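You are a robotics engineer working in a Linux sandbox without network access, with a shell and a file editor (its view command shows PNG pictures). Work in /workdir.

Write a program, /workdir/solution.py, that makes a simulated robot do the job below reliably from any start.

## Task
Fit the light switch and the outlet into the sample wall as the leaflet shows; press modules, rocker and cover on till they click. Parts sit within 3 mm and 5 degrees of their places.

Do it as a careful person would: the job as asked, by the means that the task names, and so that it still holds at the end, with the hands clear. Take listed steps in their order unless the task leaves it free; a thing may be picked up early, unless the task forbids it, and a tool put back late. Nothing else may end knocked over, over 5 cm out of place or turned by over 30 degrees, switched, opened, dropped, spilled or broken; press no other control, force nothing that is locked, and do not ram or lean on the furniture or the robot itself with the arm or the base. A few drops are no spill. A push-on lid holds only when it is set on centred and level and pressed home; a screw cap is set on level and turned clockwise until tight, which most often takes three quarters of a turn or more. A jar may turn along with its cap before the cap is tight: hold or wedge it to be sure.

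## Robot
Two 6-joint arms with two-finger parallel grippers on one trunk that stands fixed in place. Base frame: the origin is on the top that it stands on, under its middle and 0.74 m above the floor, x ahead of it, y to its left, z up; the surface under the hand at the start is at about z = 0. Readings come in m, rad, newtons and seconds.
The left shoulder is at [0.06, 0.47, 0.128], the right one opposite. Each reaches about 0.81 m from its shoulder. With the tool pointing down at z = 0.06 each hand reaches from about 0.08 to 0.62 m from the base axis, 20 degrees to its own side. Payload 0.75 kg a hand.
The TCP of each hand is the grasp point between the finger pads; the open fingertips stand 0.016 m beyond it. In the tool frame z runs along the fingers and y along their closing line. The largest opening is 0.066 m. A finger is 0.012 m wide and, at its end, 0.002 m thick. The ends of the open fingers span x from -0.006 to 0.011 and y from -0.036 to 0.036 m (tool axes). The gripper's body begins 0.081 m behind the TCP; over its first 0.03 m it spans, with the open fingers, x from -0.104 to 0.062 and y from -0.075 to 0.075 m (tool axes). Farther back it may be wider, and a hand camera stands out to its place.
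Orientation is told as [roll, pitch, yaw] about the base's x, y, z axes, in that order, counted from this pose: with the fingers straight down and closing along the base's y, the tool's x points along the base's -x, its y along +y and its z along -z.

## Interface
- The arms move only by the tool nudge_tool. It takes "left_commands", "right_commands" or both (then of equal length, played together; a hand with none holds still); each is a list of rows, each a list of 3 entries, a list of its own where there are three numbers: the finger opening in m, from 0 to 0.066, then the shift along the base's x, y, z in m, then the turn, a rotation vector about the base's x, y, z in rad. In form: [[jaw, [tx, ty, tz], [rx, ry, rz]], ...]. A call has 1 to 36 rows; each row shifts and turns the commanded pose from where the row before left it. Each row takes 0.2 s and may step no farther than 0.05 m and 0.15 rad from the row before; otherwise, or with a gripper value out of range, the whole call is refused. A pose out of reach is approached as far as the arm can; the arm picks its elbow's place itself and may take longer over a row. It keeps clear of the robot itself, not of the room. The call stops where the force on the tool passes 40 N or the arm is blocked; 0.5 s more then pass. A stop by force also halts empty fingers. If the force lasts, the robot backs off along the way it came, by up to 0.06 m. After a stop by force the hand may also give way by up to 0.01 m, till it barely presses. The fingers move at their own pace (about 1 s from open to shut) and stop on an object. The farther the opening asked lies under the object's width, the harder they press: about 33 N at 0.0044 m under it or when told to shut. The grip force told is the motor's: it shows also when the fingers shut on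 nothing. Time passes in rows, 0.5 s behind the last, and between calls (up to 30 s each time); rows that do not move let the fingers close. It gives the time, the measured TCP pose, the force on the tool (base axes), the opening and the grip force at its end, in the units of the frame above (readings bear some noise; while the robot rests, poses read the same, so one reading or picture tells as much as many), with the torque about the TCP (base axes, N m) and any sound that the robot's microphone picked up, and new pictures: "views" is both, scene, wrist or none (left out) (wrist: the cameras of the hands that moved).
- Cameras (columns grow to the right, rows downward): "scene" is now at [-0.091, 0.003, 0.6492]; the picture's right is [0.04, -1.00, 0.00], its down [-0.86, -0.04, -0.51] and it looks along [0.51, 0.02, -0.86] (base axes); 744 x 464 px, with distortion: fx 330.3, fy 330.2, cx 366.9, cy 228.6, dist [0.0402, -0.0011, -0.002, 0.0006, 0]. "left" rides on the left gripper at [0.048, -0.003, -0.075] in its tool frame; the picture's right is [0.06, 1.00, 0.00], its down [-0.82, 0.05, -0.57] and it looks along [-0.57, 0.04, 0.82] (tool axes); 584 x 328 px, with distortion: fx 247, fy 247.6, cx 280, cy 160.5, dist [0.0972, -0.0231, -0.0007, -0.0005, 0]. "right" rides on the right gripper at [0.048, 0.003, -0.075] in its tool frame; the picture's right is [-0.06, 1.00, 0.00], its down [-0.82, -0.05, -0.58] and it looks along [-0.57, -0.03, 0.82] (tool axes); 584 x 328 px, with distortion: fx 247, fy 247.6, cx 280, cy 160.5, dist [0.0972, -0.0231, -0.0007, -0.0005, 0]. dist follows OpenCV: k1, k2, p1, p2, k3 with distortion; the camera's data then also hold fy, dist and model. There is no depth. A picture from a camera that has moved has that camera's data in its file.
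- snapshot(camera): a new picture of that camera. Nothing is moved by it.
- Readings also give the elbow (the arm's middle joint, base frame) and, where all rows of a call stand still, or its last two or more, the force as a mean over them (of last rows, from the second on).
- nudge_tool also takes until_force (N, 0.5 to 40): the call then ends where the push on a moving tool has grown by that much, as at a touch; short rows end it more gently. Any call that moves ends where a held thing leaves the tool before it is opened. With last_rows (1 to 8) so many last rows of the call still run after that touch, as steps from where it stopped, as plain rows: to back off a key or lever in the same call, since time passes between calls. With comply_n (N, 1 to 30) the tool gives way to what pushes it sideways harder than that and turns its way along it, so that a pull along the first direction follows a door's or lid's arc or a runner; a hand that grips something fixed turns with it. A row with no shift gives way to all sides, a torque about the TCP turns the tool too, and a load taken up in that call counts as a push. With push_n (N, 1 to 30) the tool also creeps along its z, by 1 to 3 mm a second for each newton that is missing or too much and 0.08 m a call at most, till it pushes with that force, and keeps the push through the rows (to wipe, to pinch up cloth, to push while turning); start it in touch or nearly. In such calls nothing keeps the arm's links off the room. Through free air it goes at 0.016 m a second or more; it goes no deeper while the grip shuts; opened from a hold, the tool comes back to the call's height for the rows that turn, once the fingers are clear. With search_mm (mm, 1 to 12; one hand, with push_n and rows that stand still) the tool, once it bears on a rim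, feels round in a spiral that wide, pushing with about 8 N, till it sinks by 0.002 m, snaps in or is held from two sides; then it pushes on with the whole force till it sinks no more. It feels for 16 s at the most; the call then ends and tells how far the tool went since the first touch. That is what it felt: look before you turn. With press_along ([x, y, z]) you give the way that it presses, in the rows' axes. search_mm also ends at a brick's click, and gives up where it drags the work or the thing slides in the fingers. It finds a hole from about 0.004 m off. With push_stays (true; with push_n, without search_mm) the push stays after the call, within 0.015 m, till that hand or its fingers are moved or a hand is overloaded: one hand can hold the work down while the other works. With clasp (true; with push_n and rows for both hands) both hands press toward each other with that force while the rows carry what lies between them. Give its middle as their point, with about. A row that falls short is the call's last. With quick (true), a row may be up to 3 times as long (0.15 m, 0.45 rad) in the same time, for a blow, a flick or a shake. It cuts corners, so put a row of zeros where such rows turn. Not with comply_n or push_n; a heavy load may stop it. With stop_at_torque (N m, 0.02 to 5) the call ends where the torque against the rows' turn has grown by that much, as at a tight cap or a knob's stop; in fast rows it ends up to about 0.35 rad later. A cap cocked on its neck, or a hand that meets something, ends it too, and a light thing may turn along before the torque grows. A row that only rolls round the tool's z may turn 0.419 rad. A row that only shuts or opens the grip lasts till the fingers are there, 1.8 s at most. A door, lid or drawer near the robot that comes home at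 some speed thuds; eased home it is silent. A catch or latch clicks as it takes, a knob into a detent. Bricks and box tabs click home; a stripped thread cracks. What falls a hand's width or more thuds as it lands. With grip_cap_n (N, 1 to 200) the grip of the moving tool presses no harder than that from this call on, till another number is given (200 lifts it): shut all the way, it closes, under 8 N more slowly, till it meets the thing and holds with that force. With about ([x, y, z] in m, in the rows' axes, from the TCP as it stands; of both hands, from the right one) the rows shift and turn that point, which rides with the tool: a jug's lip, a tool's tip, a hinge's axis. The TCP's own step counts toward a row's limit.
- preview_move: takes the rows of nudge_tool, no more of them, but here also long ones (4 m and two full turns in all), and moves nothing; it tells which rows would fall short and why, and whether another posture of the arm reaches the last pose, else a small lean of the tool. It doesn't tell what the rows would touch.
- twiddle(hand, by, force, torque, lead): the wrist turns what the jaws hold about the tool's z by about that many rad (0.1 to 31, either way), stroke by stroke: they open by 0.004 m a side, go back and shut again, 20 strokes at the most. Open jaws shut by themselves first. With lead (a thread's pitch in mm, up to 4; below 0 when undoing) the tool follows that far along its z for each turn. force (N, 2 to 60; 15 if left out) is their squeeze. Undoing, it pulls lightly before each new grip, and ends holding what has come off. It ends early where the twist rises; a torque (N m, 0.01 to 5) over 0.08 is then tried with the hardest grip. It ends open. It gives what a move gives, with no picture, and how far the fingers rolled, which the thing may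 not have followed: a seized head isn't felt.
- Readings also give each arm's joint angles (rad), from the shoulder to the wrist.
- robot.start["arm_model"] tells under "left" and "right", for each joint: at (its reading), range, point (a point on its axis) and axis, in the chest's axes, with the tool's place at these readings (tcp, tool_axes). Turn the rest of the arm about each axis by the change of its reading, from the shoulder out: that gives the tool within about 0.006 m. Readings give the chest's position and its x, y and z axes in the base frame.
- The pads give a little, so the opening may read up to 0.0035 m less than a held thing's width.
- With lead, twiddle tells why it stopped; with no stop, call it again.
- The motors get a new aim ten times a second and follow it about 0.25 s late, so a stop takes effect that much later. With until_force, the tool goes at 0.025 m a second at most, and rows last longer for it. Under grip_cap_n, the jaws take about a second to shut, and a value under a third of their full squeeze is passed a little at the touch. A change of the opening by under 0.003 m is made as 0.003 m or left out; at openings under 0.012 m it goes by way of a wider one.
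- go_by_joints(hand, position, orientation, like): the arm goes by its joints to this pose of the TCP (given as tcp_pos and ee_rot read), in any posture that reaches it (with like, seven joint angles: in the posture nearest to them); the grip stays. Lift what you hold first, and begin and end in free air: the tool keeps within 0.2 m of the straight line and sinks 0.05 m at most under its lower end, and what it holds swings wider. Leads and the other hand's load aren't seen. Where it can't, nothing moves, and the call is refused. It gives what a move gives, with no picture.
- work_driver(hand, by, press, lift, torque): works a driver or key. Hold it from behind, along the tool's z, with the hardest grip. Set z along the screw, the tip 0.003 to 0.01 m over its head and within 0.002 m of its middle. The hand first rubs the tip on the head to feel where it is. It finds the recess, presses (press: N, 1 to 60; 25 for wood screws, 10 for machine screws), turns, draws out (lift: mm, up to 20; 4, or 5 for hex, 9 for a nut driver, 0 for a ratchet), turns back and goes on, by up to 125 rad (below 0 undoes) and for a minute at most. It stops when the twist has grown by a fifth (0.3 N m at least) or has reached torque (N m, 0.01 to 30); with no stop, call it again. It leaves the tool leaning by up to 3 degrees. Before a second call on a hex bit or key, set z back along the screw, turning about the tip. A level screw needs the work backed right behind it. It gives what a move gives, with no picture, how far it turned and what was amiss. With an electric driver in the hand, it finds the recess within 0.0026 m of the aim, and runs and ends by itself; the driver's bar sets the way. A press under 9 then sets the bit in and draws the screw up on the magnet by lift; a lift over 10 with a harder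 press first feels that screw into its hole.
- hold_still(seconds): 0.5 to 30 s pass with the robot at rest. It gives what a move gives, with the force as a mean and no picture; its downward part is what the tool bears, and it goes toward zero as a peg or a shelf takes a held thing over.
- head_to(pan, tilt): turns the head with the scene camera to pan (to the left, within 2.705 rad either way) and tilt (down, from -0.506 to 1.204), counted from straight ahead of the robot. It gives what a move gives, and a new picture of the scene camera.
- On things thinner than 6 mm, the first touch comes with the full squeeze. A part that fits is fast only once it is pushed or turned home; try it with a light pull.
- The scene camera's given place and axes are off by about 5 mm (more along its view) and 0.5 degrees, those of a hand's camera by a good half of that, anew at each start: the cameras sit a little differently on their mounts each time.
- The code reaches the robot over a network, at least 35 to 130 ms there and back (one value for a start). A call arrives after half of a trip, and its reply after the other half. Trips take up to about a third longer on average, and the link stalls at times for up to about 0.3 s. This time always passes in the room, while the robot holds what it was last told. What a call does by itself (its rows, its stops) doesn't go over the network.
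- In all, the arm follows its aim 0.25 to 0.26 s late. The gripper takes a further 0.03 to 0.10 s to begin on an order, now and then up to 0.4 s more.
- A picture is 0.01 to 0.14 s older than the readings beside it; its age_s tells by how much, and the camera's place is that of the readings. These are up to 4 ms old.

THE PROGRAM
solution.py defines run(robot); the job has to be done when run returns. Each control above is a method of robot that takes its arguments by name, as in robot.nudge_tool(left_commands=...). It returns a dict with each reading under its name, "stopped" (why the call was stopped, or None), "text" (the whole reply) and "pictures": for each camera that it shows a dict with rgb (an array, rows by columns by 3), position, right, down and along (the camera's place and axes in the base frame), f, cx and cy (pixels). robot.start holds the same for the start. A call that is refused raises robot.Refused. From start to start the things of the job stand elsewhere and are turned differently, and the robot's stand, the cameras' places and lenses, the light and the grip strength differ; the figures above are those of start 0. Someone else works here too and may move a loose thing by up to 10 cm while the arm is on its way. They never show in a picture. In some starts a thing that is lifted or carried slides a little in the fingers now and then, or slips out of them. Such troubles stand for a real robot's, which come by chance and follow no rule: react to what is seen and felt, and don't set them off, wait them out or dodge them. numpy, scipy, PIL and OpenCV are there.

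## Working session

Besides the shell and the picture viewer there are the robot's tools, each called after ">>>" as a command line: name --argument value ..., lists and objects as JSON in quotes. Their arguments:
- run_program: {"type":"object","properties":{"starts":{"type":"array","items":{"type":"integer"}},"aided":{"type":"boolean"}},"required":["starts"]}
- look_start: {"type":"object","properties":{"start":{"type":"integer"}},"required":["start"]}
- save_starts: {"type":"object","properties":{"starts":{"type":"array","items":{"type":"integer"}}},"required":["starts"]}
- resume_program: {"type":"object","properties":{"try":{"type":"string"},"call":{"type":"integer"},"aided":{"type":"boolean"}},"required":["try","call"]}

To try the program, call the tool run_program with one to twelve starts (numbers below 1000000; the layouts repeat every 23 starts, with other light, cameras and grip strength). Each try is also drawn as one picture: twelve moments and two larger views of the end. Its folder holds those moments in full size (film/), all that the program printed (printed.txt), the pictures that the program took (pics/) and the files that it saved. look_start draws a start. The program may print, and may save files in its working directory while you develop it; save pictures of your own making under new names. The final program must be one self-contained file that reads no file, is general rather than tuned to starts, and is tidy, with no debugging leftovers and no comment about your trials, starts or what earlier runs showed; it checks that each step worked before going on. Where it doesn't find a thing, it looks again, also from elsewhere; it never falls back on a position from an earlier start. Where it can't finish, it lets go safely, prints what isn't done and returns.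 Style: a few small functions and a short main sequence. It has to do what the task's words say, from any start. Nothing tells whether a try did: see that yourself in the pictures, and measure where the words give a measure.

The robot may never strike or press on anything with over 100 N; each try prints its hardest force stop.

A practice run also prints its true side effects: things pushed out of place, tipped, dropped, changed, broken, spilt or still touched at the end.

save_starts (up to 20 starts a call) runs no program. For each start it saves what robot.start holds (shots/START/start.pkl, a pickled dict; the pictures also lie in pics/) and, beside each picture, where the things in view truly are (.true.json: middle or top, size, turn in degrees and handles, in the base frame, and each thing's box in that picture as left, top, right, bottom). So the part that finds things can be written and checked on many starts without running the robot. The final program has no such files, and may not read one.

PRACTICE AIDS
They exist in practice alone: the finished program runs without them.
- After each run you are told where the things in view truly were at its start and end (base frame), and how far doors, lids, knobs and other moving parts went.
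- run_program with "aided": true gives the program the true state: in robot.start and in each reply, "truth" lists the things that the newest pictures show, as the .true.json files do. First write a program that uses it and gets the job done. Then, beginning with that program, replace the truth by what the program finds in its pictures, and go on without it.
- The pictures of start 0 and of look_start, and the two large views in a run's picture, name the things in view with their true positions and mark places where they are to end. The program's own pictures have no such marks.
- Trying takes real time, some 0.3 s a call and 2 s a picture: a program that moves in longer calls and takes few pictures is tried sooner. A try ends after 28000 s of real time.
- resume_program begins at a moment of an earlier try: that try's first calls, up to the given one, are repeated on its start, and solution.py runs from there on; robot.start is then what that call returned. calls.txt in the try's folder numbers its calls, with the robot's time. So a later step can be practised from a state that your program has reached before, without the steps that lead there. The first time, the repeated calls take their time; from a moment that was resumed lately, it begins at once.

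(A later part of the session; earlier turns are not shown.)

View /workdir/dev/a.png

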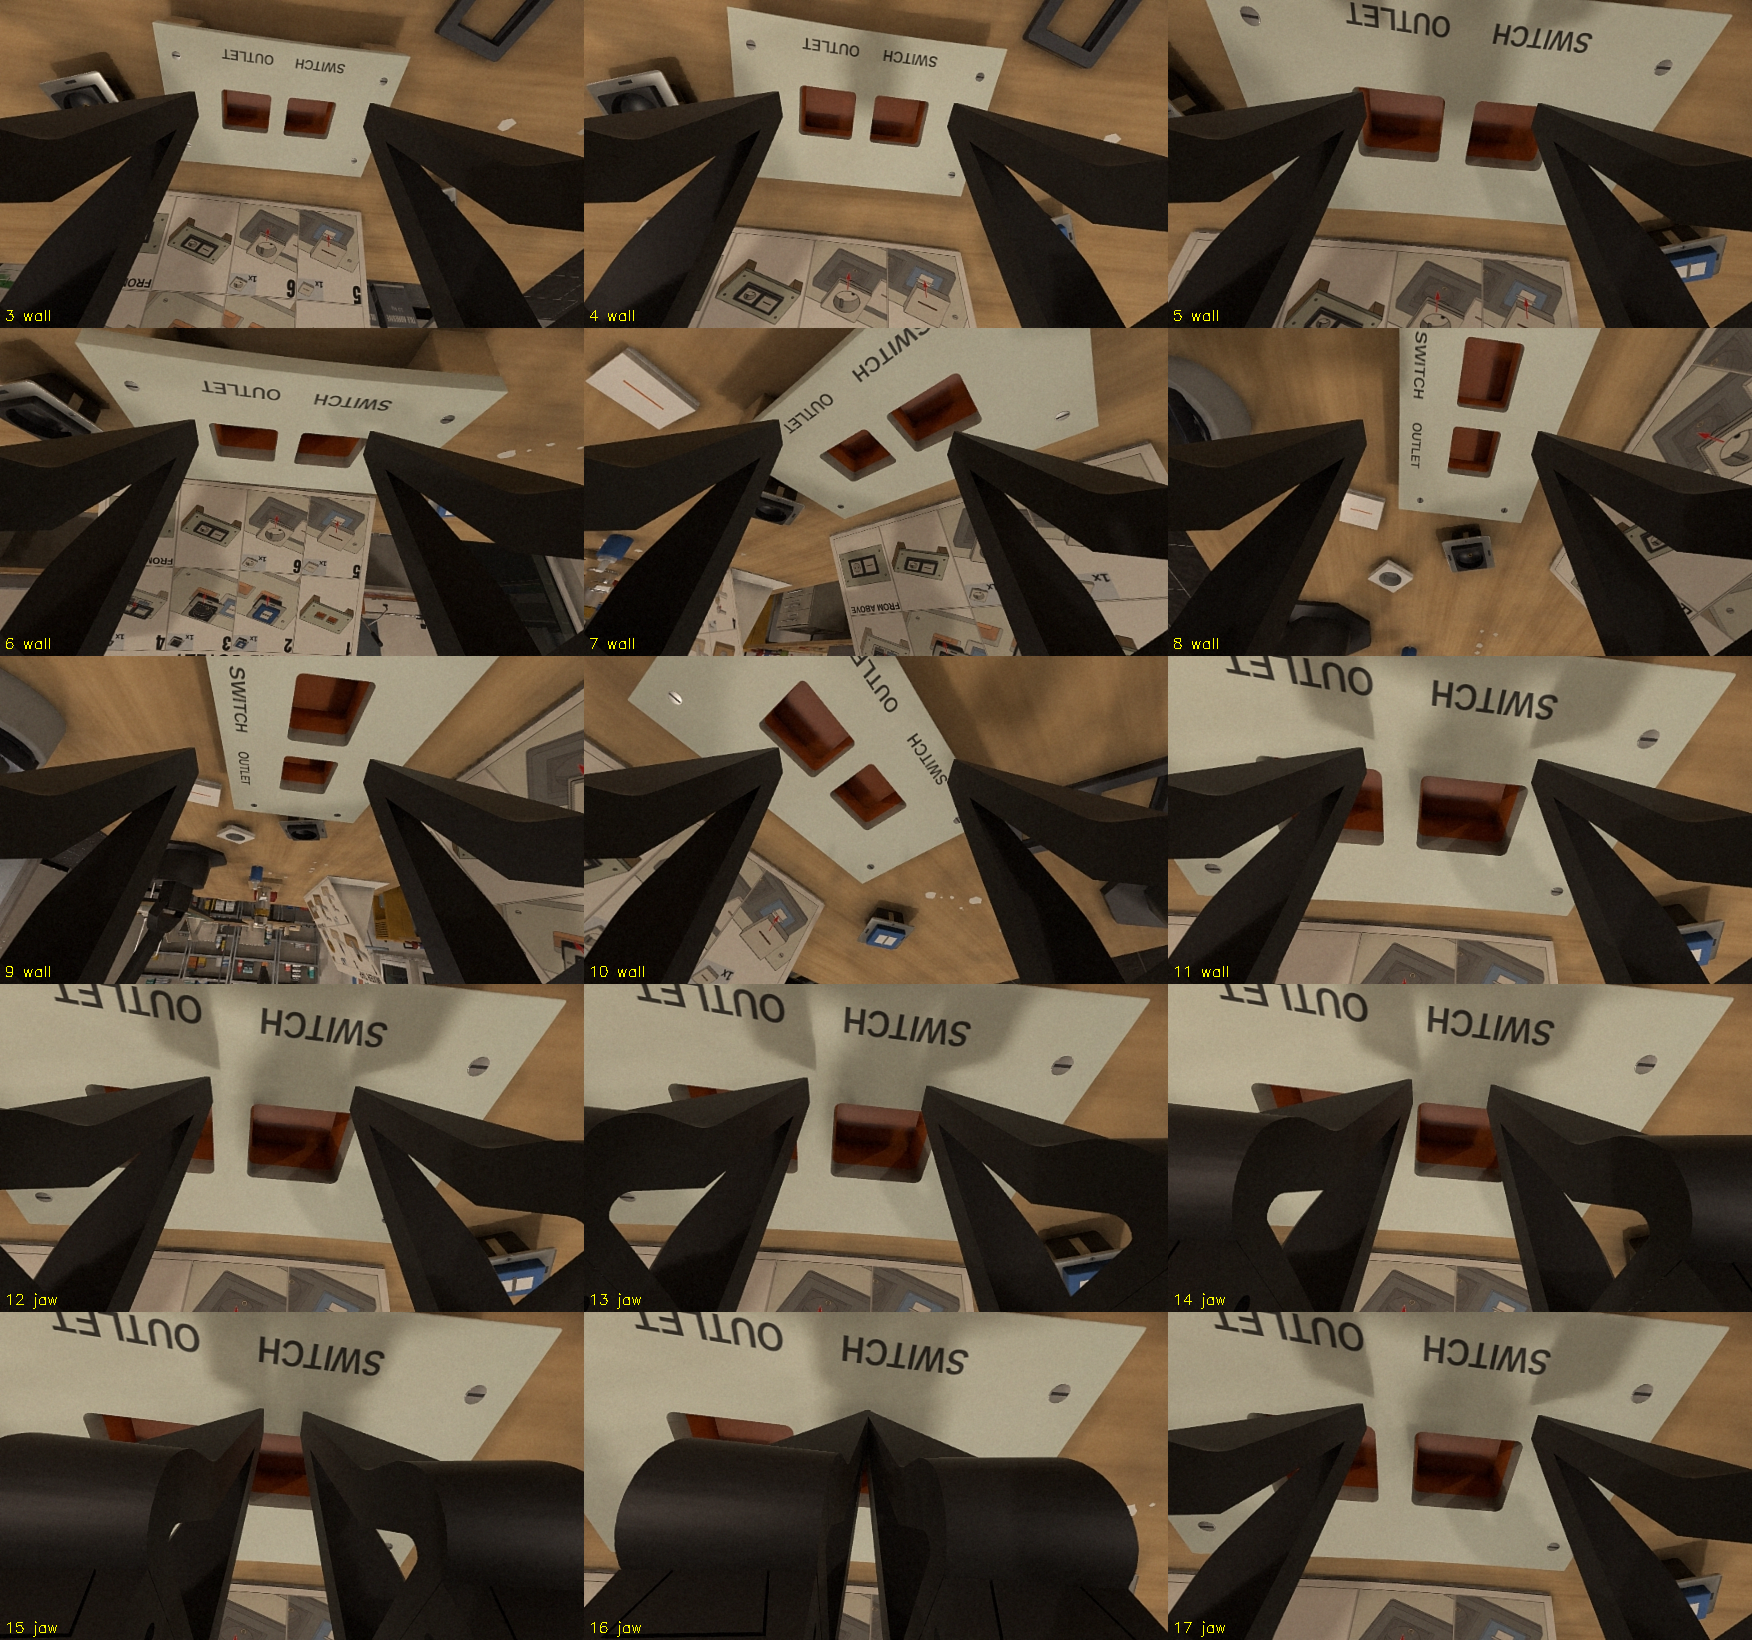

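View /workdir/dev/b.png

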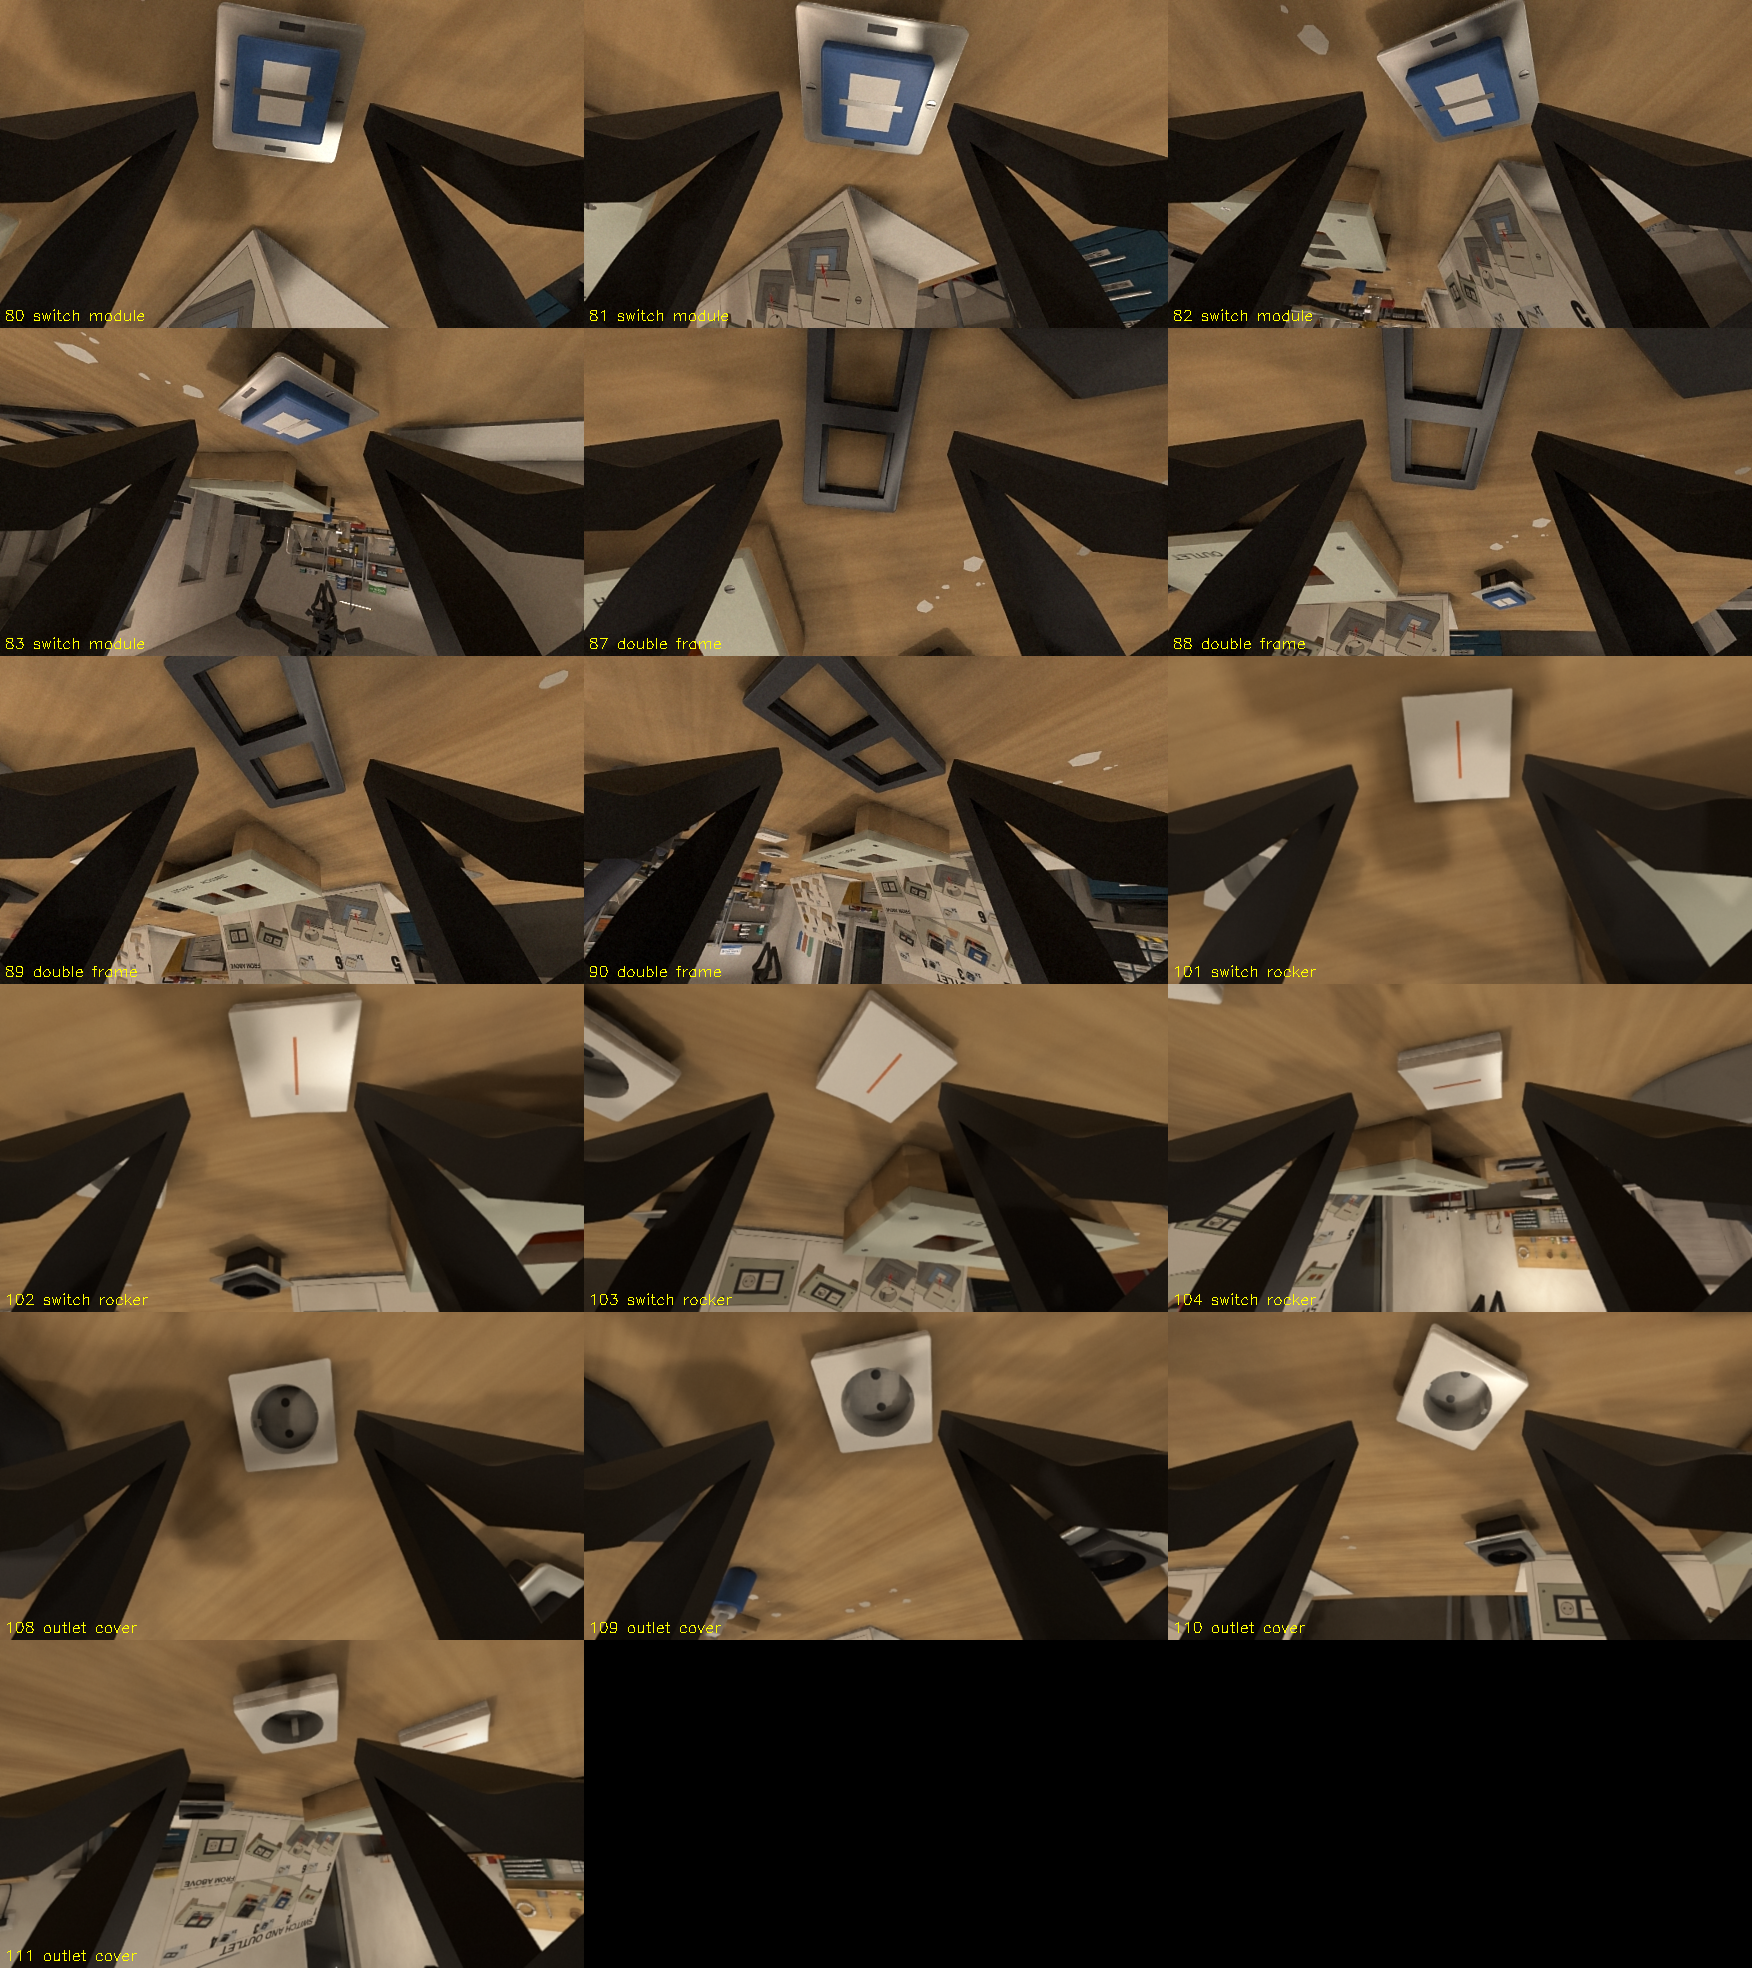

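```bash
cd /workdir; cat > dev/kin.py <<'E'
import numpy as np
from scipy.spatial.transform import Rotation as Rot
R0=np.diag([-1.,1,-1]); J6=[0,1,3,4,5,6]
class Kin:
    def __init__(s,start,h):
        m=start['arm_model'][h]
        s.q0=np.array(m['at'])[J6]; s.pt=np.array(m['point'])[J6]+start['chest position']; s.ax=np.array(m['axis'])[J6]
        s.ax/=np.linalg.norm(s.ax,axis=1)[:,None]
        s.tcp=np.array(m['tcp'])+start['chest position']; s.R=Rot.from_matrix(np.array(m['tool_axes']).T).as_matrix()
    def fk(s,q):
        R=np.eye(3); t=np.zeros(3); P=[];A=[]
        for p,a,d in zip(s.pt,s.ax,q-s.q0):
            P.append(R@p+t);A.append(R@a)
            r=Rot.from_rotvec(a*d).as_matrix(); t=t+R@(p-r@p); R=R@r
        p=R@s.tcp+t; A=np.array(A)
        return p,R@s.R,np.vstack([np.cross(A,p-np.array(P)).T,A.T])
    def ik(s,p,R,q):
        for _ in range(8):
            a,b,J=s.fk(q); q=q+np.linalg.solve(J,np.r_[p-a,Rot.from_matrix(R@b.T).as_rotvec()])
        return q
E
cat > dev/an1.py <<'E'
import sys,pickle; sys.path.insert(0,'dev')
from kin import *
np.set_printoptions(linewidth=200,suppress=True,precision=1)
st=pickle.load(open('shots/6/start.pkl','rb')); log=pickle.load(open('runs/005_start6/log.pkl','rb'))
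K=Kin(st,'left'); qp=None
for i,e in enumerate(log[:88]):
    if e.get('h')!='left': continue
    r=e['r']; qr=np.array(r['left_joint angles'])[J6]
    q=K.ik(np.array(r['left_tcp_pos']),Rot.from_euler('xyz',r['left_ee_rot']).as_matrix()@R0,qr)
    qc=K.ik(e['cp'],e['cr']@R0,qr)
    J=K.fk(q)[2]; tau=J.T@np.r_[r['left_force'],r['left_moment']]
    if qp is not None and (i<22 or i%2==0): print(i,'dq',(q-qp)*1e3,'e',(qc-q)*1e3,'tau',np.array2string(-tau,precision=2),'rd',np.abs(q-qr).max().round(4)*1e3)
    qp=q
E
python3 dev/an1.py
```

```text
3 dq [ 747.2  654.3 -735.6  -13.4   88.1  740.6] e [ -3.4  10.4 -25.2   8.4  12.6  -2.1] tau [ 0.41 -1.29 -3.47  0.17 -2.29  0.1 ] rd 4.0
4 dq [-194.4  201.5 -234.1  229.3  162.2 -127.1] e [ -3.9   9.9 -20.7  13.3  11.3  -8.9] tau [-0.6  -2.02 -3.87  0.19 -2.69 -0.1 ] rd 0.9
5 dq [ 103.1 -110.6  482.8 -221.2 -491.9   34.9] e [  3.4 -13.   -5.3   0.3   6.2   5.4] tau [0.28 0.44 3.3  0.11 2.41 0.08] rd 1.7
6 dq [ 364.1 -141.1  269.5 -552.5 -137.9  527.8] e [ -4.5 -10.1  -3.9   3.5   7.6   2. ] tau [-0.97  0.15  2.76  0.3   2.07  0.04] rd 0.4
7 dq [ -264.8  -250.6   245.5   387.1  -304.  -1137.7] e [ -0.4  -7.5   1.1 -11.9   1.6   5.2] tau [-0.34  0.34  2.66 -0.03  1.52 -0.09] rd 1.4
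8 dq [ -157.8   239.9  -580.1   186.7   664.8 -1012.6] e [  2.6  -3.4  -1.9 -22.1 -12.6  -2.1] tau [ 0.27 -1.13 -3.5   0.11 -2.18 -0.12] rd 1.6
9 dq [-230.3 -337.1  740.6  450.9 -734.9 -487.4] e [  4.2 -19.3  21.8  -8.8 -38.3   6.7] tau [ 0.29  0.01  2.47 -0.34  1.42 -0.04] rd 1.9
10 dq [ 328.2  502.5 -838.7 -493.1  660.2 2933.1] e [ -7.5   5.4 -19.4  21.3   2.5  -3.9] tau [ 0.25 -0.89 -3.63  0.13 -2.63  0.07] rd 2.6
11 dq [ -65.9  -73.9  372.5   17.4 -297.9 -841.5] e [ -7.5  -8.1  -8.3   3.9   4.8 -13.8] tau [-0.09 -0.12  2.83 -0.03  2.07 -0.06] rd 1.3
12 dq [-0.2 -2.1  5.2 -1.9 -4.  -1.6] e [ -7.3  -6.  -13.5   5.8   8.8 -12.2] tau [ 0.03 -0.1   2.14 -0.13  1.64 -0.09] rd 2.0
13 dq [-0.9 -0.5  0.5 -0.   0.  -0.9] e [ -6.4  -5.4 -14.    5.8   8.7 -11.3] tau [-0.11  0.09  2.96 -0.14  2.15 -0.05] rd 1.2
14 dq [ 0.6  0.3 -0.4 -2.8  1.   2.5] e [ -7.   -5.7 -13.5   8.6   7.7 -13.8] tau [0.12 0.07 1.96 0.07 1.46 0.03] rd 1.7
15 dq [ 0.1 -1.5  1.3  3.8  2.  -1.2] e [ -7.1  -4.2 -14.8   4.8   5.7 -12.6] tau [-0.02 -0.26  0.86 -0.03  0.84 -0.1 ] rd 1.1
16 dq [ 0.2  0.5 -1.1 -2.8  1.5  1.1] e [ -7.3  -4.7 -13.7   7.7   4.2 -13.8] tau [-0.01 -0.7   1.13 -0.1   1.15 -0.03] rd 1.9
17 dq [-1.1 -1.5  5.2 -0.1 -3.7 -3.1] e [ -6.2  -3.2 -19.    7.7   7.9 -10.7] tau [-0.17 -0.77  0.75 -0.13  0.92 -0.02] rd 1.4
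18 dq [ 0.  -0.1 -0.2  0.   0.3 -0. ] e [-10.1  -0.1 -23.6   7.7   9.4 -14.6] tau [-0.6  -0.76  0.09 -0.33  0.49 -0.06] rd 1.4
19 dq [-0.6  0.3 -3.2 -1.   4.7 -0.3] e [-13.4   2.7 -25.2   8.7   6.5 -18.2] tau [-0.23 -0.98 -1.78 -0.25 -0.81 -0.11] rd 1.6
20 dq [-5.  -0.1 -4.2  0.  -0.3 -4. ] e [-12.2   5.8 -25.9   8.7   8.6 -18.1] tau [-0.53 -1.25 -2.83 -0.35 -1.45 -0.09] rd 1.1
21 dq [-4.  -0.5 -4.9  1.   1.3 -7.4] e [-12.1   9.4 -25.9   7.7   9.1 -14.6] tau [-0.65 -1.14 -3.13 -0.31 -1.64 -0.07] rd 1.4
22 dq [-5.2 -0.9 -3.9  2.4  2.6 -6. ] e [-10.7  13.4 -27.    5.3   8.4 -12.4] tau [-0.18 -0.99 -3.24 -0.13 -1.87 -0.11] rd 1.6
24 dq [-0.1  0.4 -0.7 -0.   0.3 -0.1] e [ -1.4   6.4 -16.8   5.4   5.2  -3.1] tau [-0.08 -0.28 -0.63  0.11 -0.39  0.1 ] rd 1.7
26 dq [ 4.  -0.6  0.9  0.1 -2.6  5. ] e [ 2.1  0.3 -7.2  5.3  3.9 -2.6] tau [0.19 0.78 2.32 0.24 1.29 0.09] rd 1.7
28 dq [ 2.4 -1.   4.1  0.  -3.1  2.4] e [ 3.4 -4.6 -6.4  5.3  5.7 -2.3] tau [0.61 0.12 2.22 0.33 1.55 0.1 ] rd 2.9
30 dq [ 3.2 -0.6  4.2 -0.9 -1.8  4.5] e [  3.8 -11.1  -4.6   4.8   2.4  -1.8] tau [-0.06 -0.02  2.88  0.09  2.06  0.09] rd 1.4
32 dq [ 2.7 -4.1  7.5  0.  -3.4  2.7] e [  2.3 -11.3  -7.2   5.7   3.4  -3.5] tau [0.26 0.38 3.31 0.19 2.18 0.07] rd 1.9
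34 dq [-0.1 -0.4  0.3 -0.   0.1 -0.1] e [ -5.7  -5.1 -16.8   5.7   6.6 -11.6] tau [-0.01 -0.62  0.63 -0.03  0.8  -0.06] rd 1.9
36 dq [-4.3  0.2 -3.8 -0.   3.6 -2.3] e [ -8.6   1.6 -23.4   4.8   6.2 -12.1] tau [-0.04 -1.65 -2.51 -0.08 -0.99 -0.1 ] rd 1.1
38 dq [-1.1 -1.1  1.4  0.  -2.5 -1.1] e [ -9.3  -1.3 -17.4   4.9   5.4 -12.9] tau [-0.32 -0.59 -0.36 -0.15  0.04 -0.08] rd 1.1
40 dq [-3.1 -3.1  7.  -1.  -2.2 -3.8] e [ -8.9 -10.   -6.5   5.    3.2 -11.6] tau [-0.47  0.62  3.39 -0.25  2.12 -0.1 ] rd 1.8
42 dq [-1.4 -5.7  6.9 -0.  -1.2 -1.4] e [-10.5 -10.2  -4.9   5.    1.8 -13.2] tau [-0.73  0.04  2.99 -0.34  2.09 -0.11] rd 1.3
44 dq [-0.3  0.2 -1.4 -0.   3.4 -0.3] e [ -5.9   1.  -21.4   5.1   4.9  -8.6] tau [-0.18 -0.94 -1.99 -0.06 -0.95 -0.  ] rd 1.3
46 dq [ 0.3  0.8 -8.  -0.4  3.6  0.5] e [ -2.   12.6 -25.8   5.3   8.   -5.7] tau [ 0.21 -1.11 -3.45  0.14 -1.93  0.01] rd 1.6
48 dq [ 0.4  5.  -8.2  0.   3.3  1.4] e [  1.7  14.  -27.8   5.3   8.5  -3. ] tau [ 0.18 -1.13 -3.34  0.15 -1.88  0.1 ] rd 1.7
50 dq [  2.9   6.2 -10.9   0.    4.7   2.8] e [  3.1  12.4 -23.9   5.3   6.3  -1.5] tau [ 0.25 -0.91 -3.08  0.19 -1.79  0.09] rd 1.5
52 dq [ 0.9  6.2 -9.9  0.   3.7  0.9] e [  4.2  11.4 -25.6   5.2   8.9  -0.4] tau [ 0.43 -0.85 -3.04  0.23 -1.81  0.07] rd 1.5
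54 dq [ 0.2  0.4  3.6 -1.   0.  -0.5] e [-0.4 -1.9 -6.7  5.2  3.4 -5. ] tau [0.   0.51 2.15 0.04 1.3  0.05] rd 1.5
56 dq [-0.  -1.8  8.6  0.4 -3.2 -0.2] e [ -4.6 -11.9  -5.    4.8   3.5 -10.1] tau [-0.17 -0.03  2.73 -0.02  2.01 -0.04] rd 1.1
58 dq [ 0.2 -3.7  1.4  0.   2.4  0.2] e [ -6.3  -9.6 -10.5   4.8   6.7 -11.9] tau [-0.19 -0.04  2.53 -0.12  1.95 -0.1 ] rd 1.8
60 dq [-0.9 -0.5  0.5  0.4  8.  -1.1] e [ -5.8 -10.7 -17.6   3.5   6.4 -10.8] tau [-0.66 -1.7  -0.43 -0.29  0.55 -0.06] rd 1.3
62 dq [ 0.6 -0.9 -2.4 -1.4  6.   2. ] e [ -6.1 -13.1 -22.3   5.    6.4 -11.5] tau [-0.18 -2.06 -1.69 -0.1  -0.2  -0.05] rd 1.4
64 dq [-0.1 -1.   1.5  0.1 -7.2 -0.1] e [ -5.5  -7.1 -14.5   4.4   4.6 -10.8] tau [ 0.06 -0.73  1.33 -0.03  1.25 -0.07] rd 2.1
66 dq [ 0.2 -1.   1.2 -1.3 -6.5  0.7] e [ -5.9  -2.5  -7.2   5.2   4.4 -11.6] tau [-0.31  0.74  2.59 -0.13  1.52 -0.03] rd 1.5
68 dq [-0.4  1.4 -0.9  0.5 -1.4 -0.5] e [ -5.2   0.3  -1.8   3.8   1.2 -10.5] tau [-0.23  0.7   1.7  -0.15  0.83 -0.09] rd 1.7
70 dq [ 0.3 -0.   1.8 -0.9 -4.5 -0.4] e [ -5.6   5.9  -7.3   4.7   3.7 -10.2] tau [ 0.22  1.26  1.85  0.06  0.71 -0.09] rd 1.0
72 dq [-0.1 -0.5  6.8 -0.  -6.3 -0.1] e [ -5.1  11.1 -10.4   4.7   6.  -10.7] tau [-0.07  1.15  1.45 -0.07  0.46 -0.07] rd 1.8
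74 dq [ 0.3  1.2 -0.8 -0.6  7.2 -0.5] e [ -5.1   5.5 -16.8   4.3   7.9  -9.5] tau [-0.13 -0.31 -0.99 -0.09 -0.51 -0.07] rd 1.4
76 dq [-0.1  0.7 -0.3  0.9  4.6  0.6] e [ -4.9   0.7 -23.1   4.4   7.7 -10.4] tau [-0.02 -1.17 -2.02 -0.06 -0.88 -0.06] rd 1.3
78 dq [-628.4 -673.8  281.3    9.6  388.8 -628.3] e [-0.3 -6.  -7.7 -5.4 -1.5 -4.6] tau [ 0.03 -1.12 -1.43  0.01  0.01 -0.1 ] rd 1.3
80 dq [  69.5  278.6   14.6 -123.   -70.4 -922.3] e [ 11.8   4.    5.2 -21.3 -16.7   3.7] tau [ 0.42  0.95  0.87  0.16  0.1  -0.09] rd 1.1
82 dq [-144.6    5.1   -2.9  245.5   94.8 -777.5] e [  1.8  -0.9  -2.6  -4.9 -35.   -6.2] tau [-0.7  -0.38 -2.63  0.24 -1.53 -0.02] rd 0.5
84 dq [ 415.9 -392.6  -24.  -635.6  -81.7 2628.1] e [  7.   14.4 -24.8 -11.    7.3   9.5] tau [ 0.45 -0.88 -3.06  0.26 -1.78  0.08] rd 1.2
86 dq [ 708.2 -179.6  305.   -13.  -125.1  703.9] e [ -1.2   9.4   8.2   5.2 -12.    0.5] tau [-0.03  0.23  1.67  0.05  0.73  0.11] rd 1.5
```

```bash
cd /workdir; cat > dev/crop.py <<'E'
import sys,pickle,cv2,numpy as np
# crop.py log out cols scale i:x:y:w:h ...
log=pickle.load(open(sys.argv[1],'rb')); ims=[]; sc=float(sys.argv[4])
for a in sys.argv[5:]:
    i,x,y,w,h=map(int,a.split(':'))
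    im=list(log[i]['r']['pictures'].values())[-1]['rgb'][y:y+h,x:x+w,::-1]
    im=(255*(im/255.)**0.65).astype(np.uint8)
    ims.append(cv2.resize(im,None,fx=sc,fy=sc,interpolation=cv2.INTER_CUBIC))
cols=int(sys.argv[3])
while len(ims)%cols: ims.append(ims[0]*0)
cv2.imwrite(sys.argv[2],np.vstack([np.hstack(ims[j:j+cols]) for j in range(0,len(ims),cols)]))
E
python3 dev/crop.py runs/005_start6/log.pkl dev/a.png 2 3.6 81:195:0:200:160 83:200:0:200:160 90:160:0:200:160 87:180:40:200:160 104:180:20:200:160 111:200:10:200:160
```

```text
(no output)
```

View /workdir/dev/a.png

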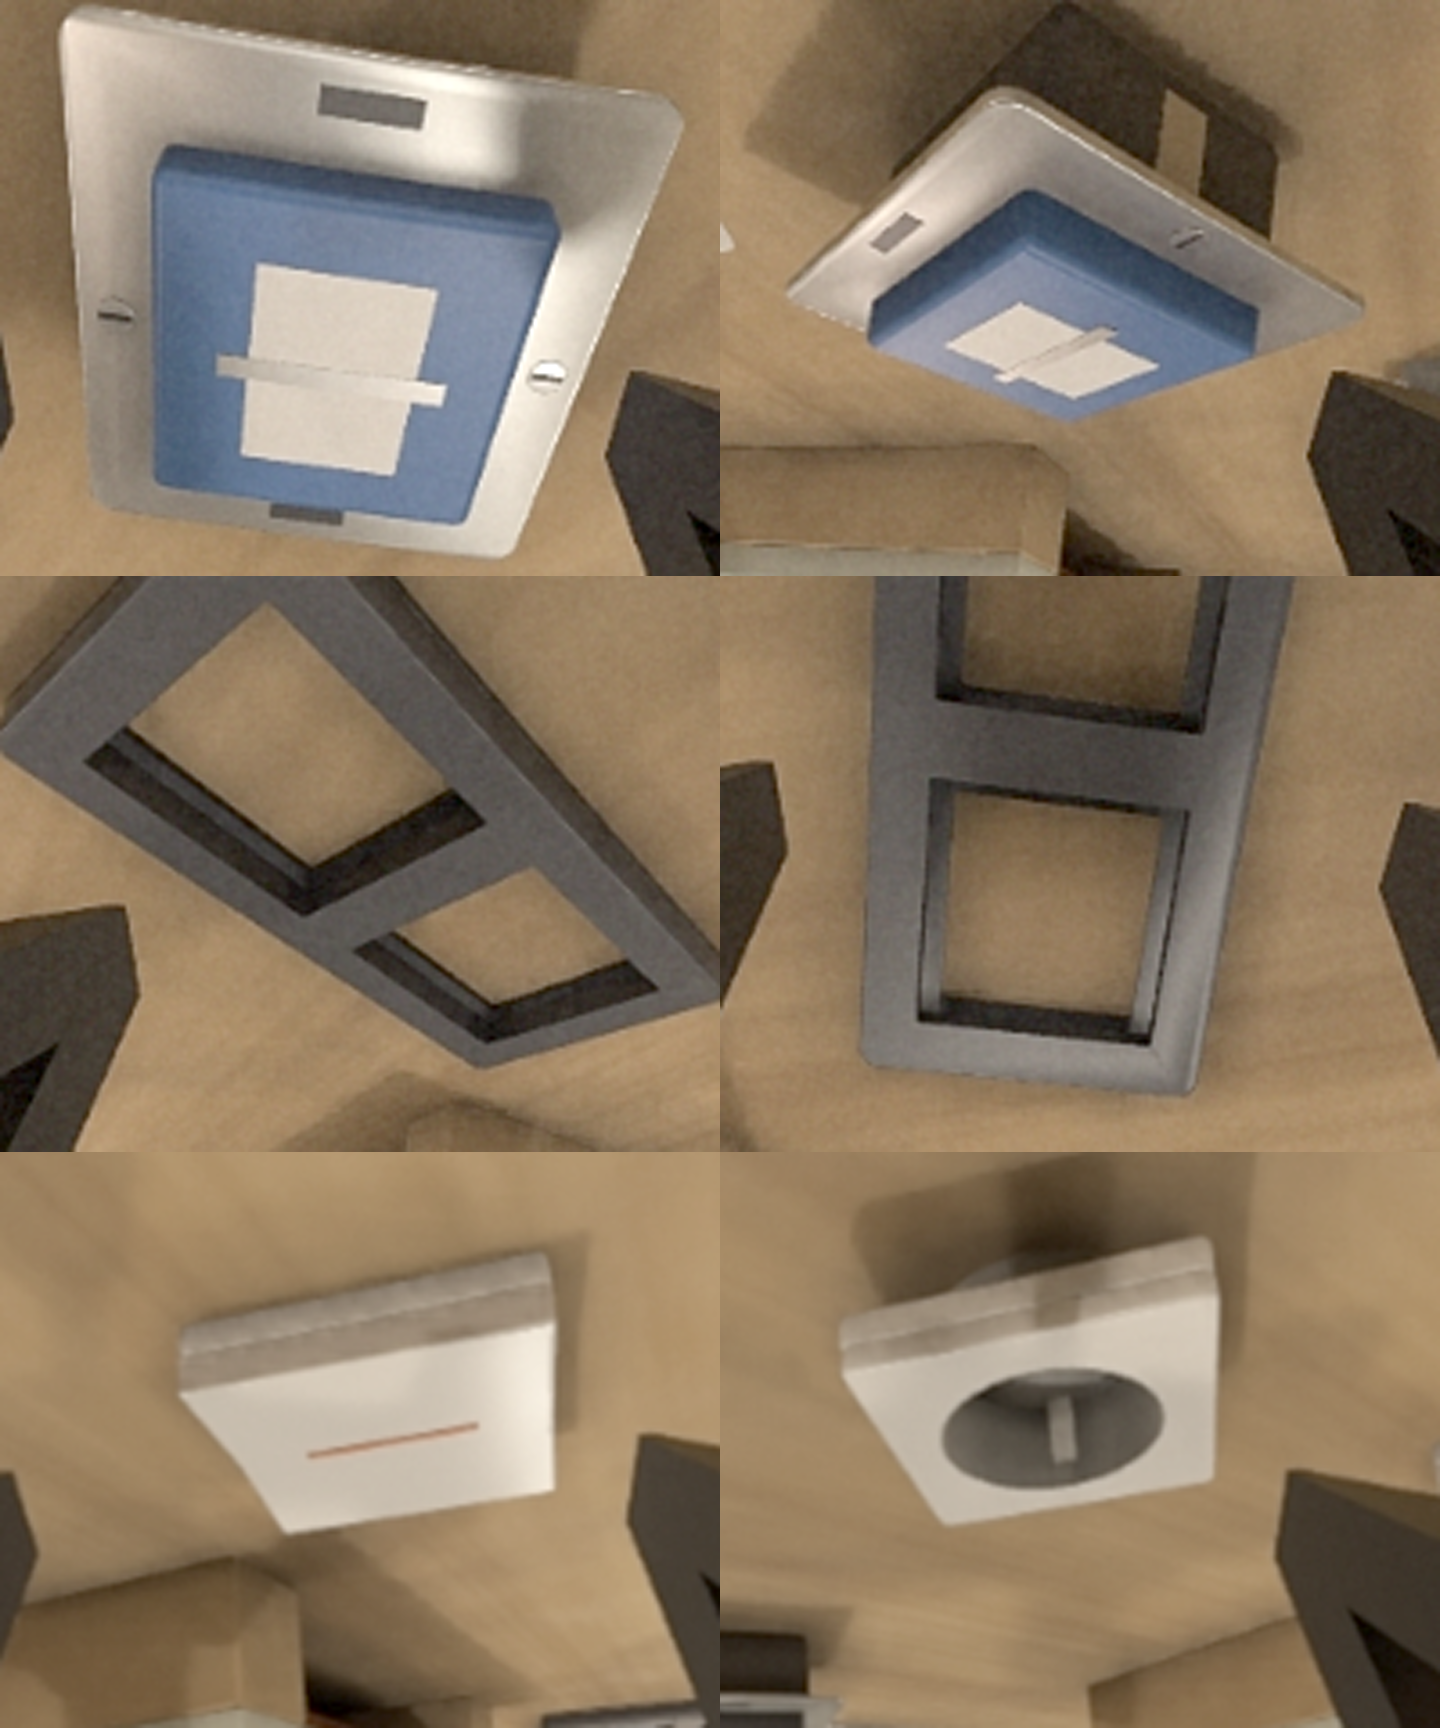

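```bash
cd /workdir; cat > dev/vis0.py <<'E'
import numpy as np, cv2
from scipy.spatial.transform import Rotation as Rot
def pose(p=(0,0,0),R=None,yaw=0.):
    T=np.eye(4); T[:3,3]=p; T[:3,:3]=Rot.from_euler('z',yaw).as_matrix() if R is None else R; return T
def apply(T,P): return P@T[:3,:3].T+T[:3,3]
def twist(x): return pose(x[:3],Rot.from_rotvec(x[3:]).as_matrix())
inv=np.linalg.inv
class Pic:
    def __init__(s,d):
        s.rgb=d['rgb'].astype(np.float32); s.f=np.array([d['f'],d['fy']]); s.c=np.array([d['cx'],d['cy']]); s.k=d['dist']
        s.T=pose(d['position'],Rot.from_matrix(np.array([d['right'],d['down'],d['along']]).T).as_matrix())
        s.smooth=cv2.GaussianBlur(s.rgb,(0,0),0.7)
    def pixel(s,P):
        z=np.maximum(P[...,2],1e-3); x=P[...,0]/z; y=P[...,1]/z; r=np.minimum(x*x+y*y,2.5); k1,k2,p1,p2,k3=s.k
        g=1+r*(k1+r*(k2+r*k3))
        return np.stack([x*g+2*p1*x*y+p2*(r+2*x*x),y*g+p1*(r+2*y*y)+2*p2*x*y],-1)*s.f+s.c
    def ray(s,uv):
        K=np.array([[s.f[0],0,s.c[0]],[0,s.f[1],s.c[1]],[0,0,1]])
        x=cv2.undistortPoints(np.array(uv,float).reshape(-1,1,2),K,np.array(s.k,float)).reshape(-1,2)
        return np.c_[x,np.ones(len(x))]
    def sample(s,uv):
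        u=uv.reshape(uv.shape[0],-1,2).astype(np.float32)
        return cv2.remap(s.smooth,u[...,0],u[...,1],cv2.INTER_CUBIC,borderMode=cv2.BORDER_REPLICATE).reshape(*uv.shape[:-1],3)
def rectify(p,C,z,x0,x1,y0,y1,res):
    # C: model->camera
    X,Y=np.meshgrid(np.arange(x0,x1,res),np.arange(y1,y0,-res))
    uv=p.pixel(apply(C,np.stack([X,Y,X*0+z],-1))).astype(np.float32)
    return cv2.remap(p.rgb,uv[...,0],uv[...,1],cv2.INTER_CUBIC)
E
cat > dev/an2.py <<'E'
import sys,pickle; sys.path.insert(0,'dev')
from vis0 import *
from scipy.optimize import least_squares
log=pickle.load(open('runs/005_start6/log.pkl','rb'))
p=Pic(log[4]['r']['pictures']['left'])
# wall frame: x along long side (to robot's right), y away from robot
uv=np.array([[727-584,7],[1007-584,49],[961-584,196.]])
s=Pic(log[2]['r']['pictures']['scene'])
out=rectify(s,inv(s.T),0.05,0.15,0.45,-0.15,0.25,0.0005)
cv2.imwrite('dev/a.png',np.hstack([out[...,::-1],rectify(p,inv(p.T),0.05,0.15,0.45,-0.15,0.25,0.0005)[...,::-1]]))
E
python3 dev/an2.py
```

```text
[ WARN:0@0.613] global loadsave.cpp:1063 imwrite_ Unsupported depth image for selected encoder is fallbacked to CV_8U.
```

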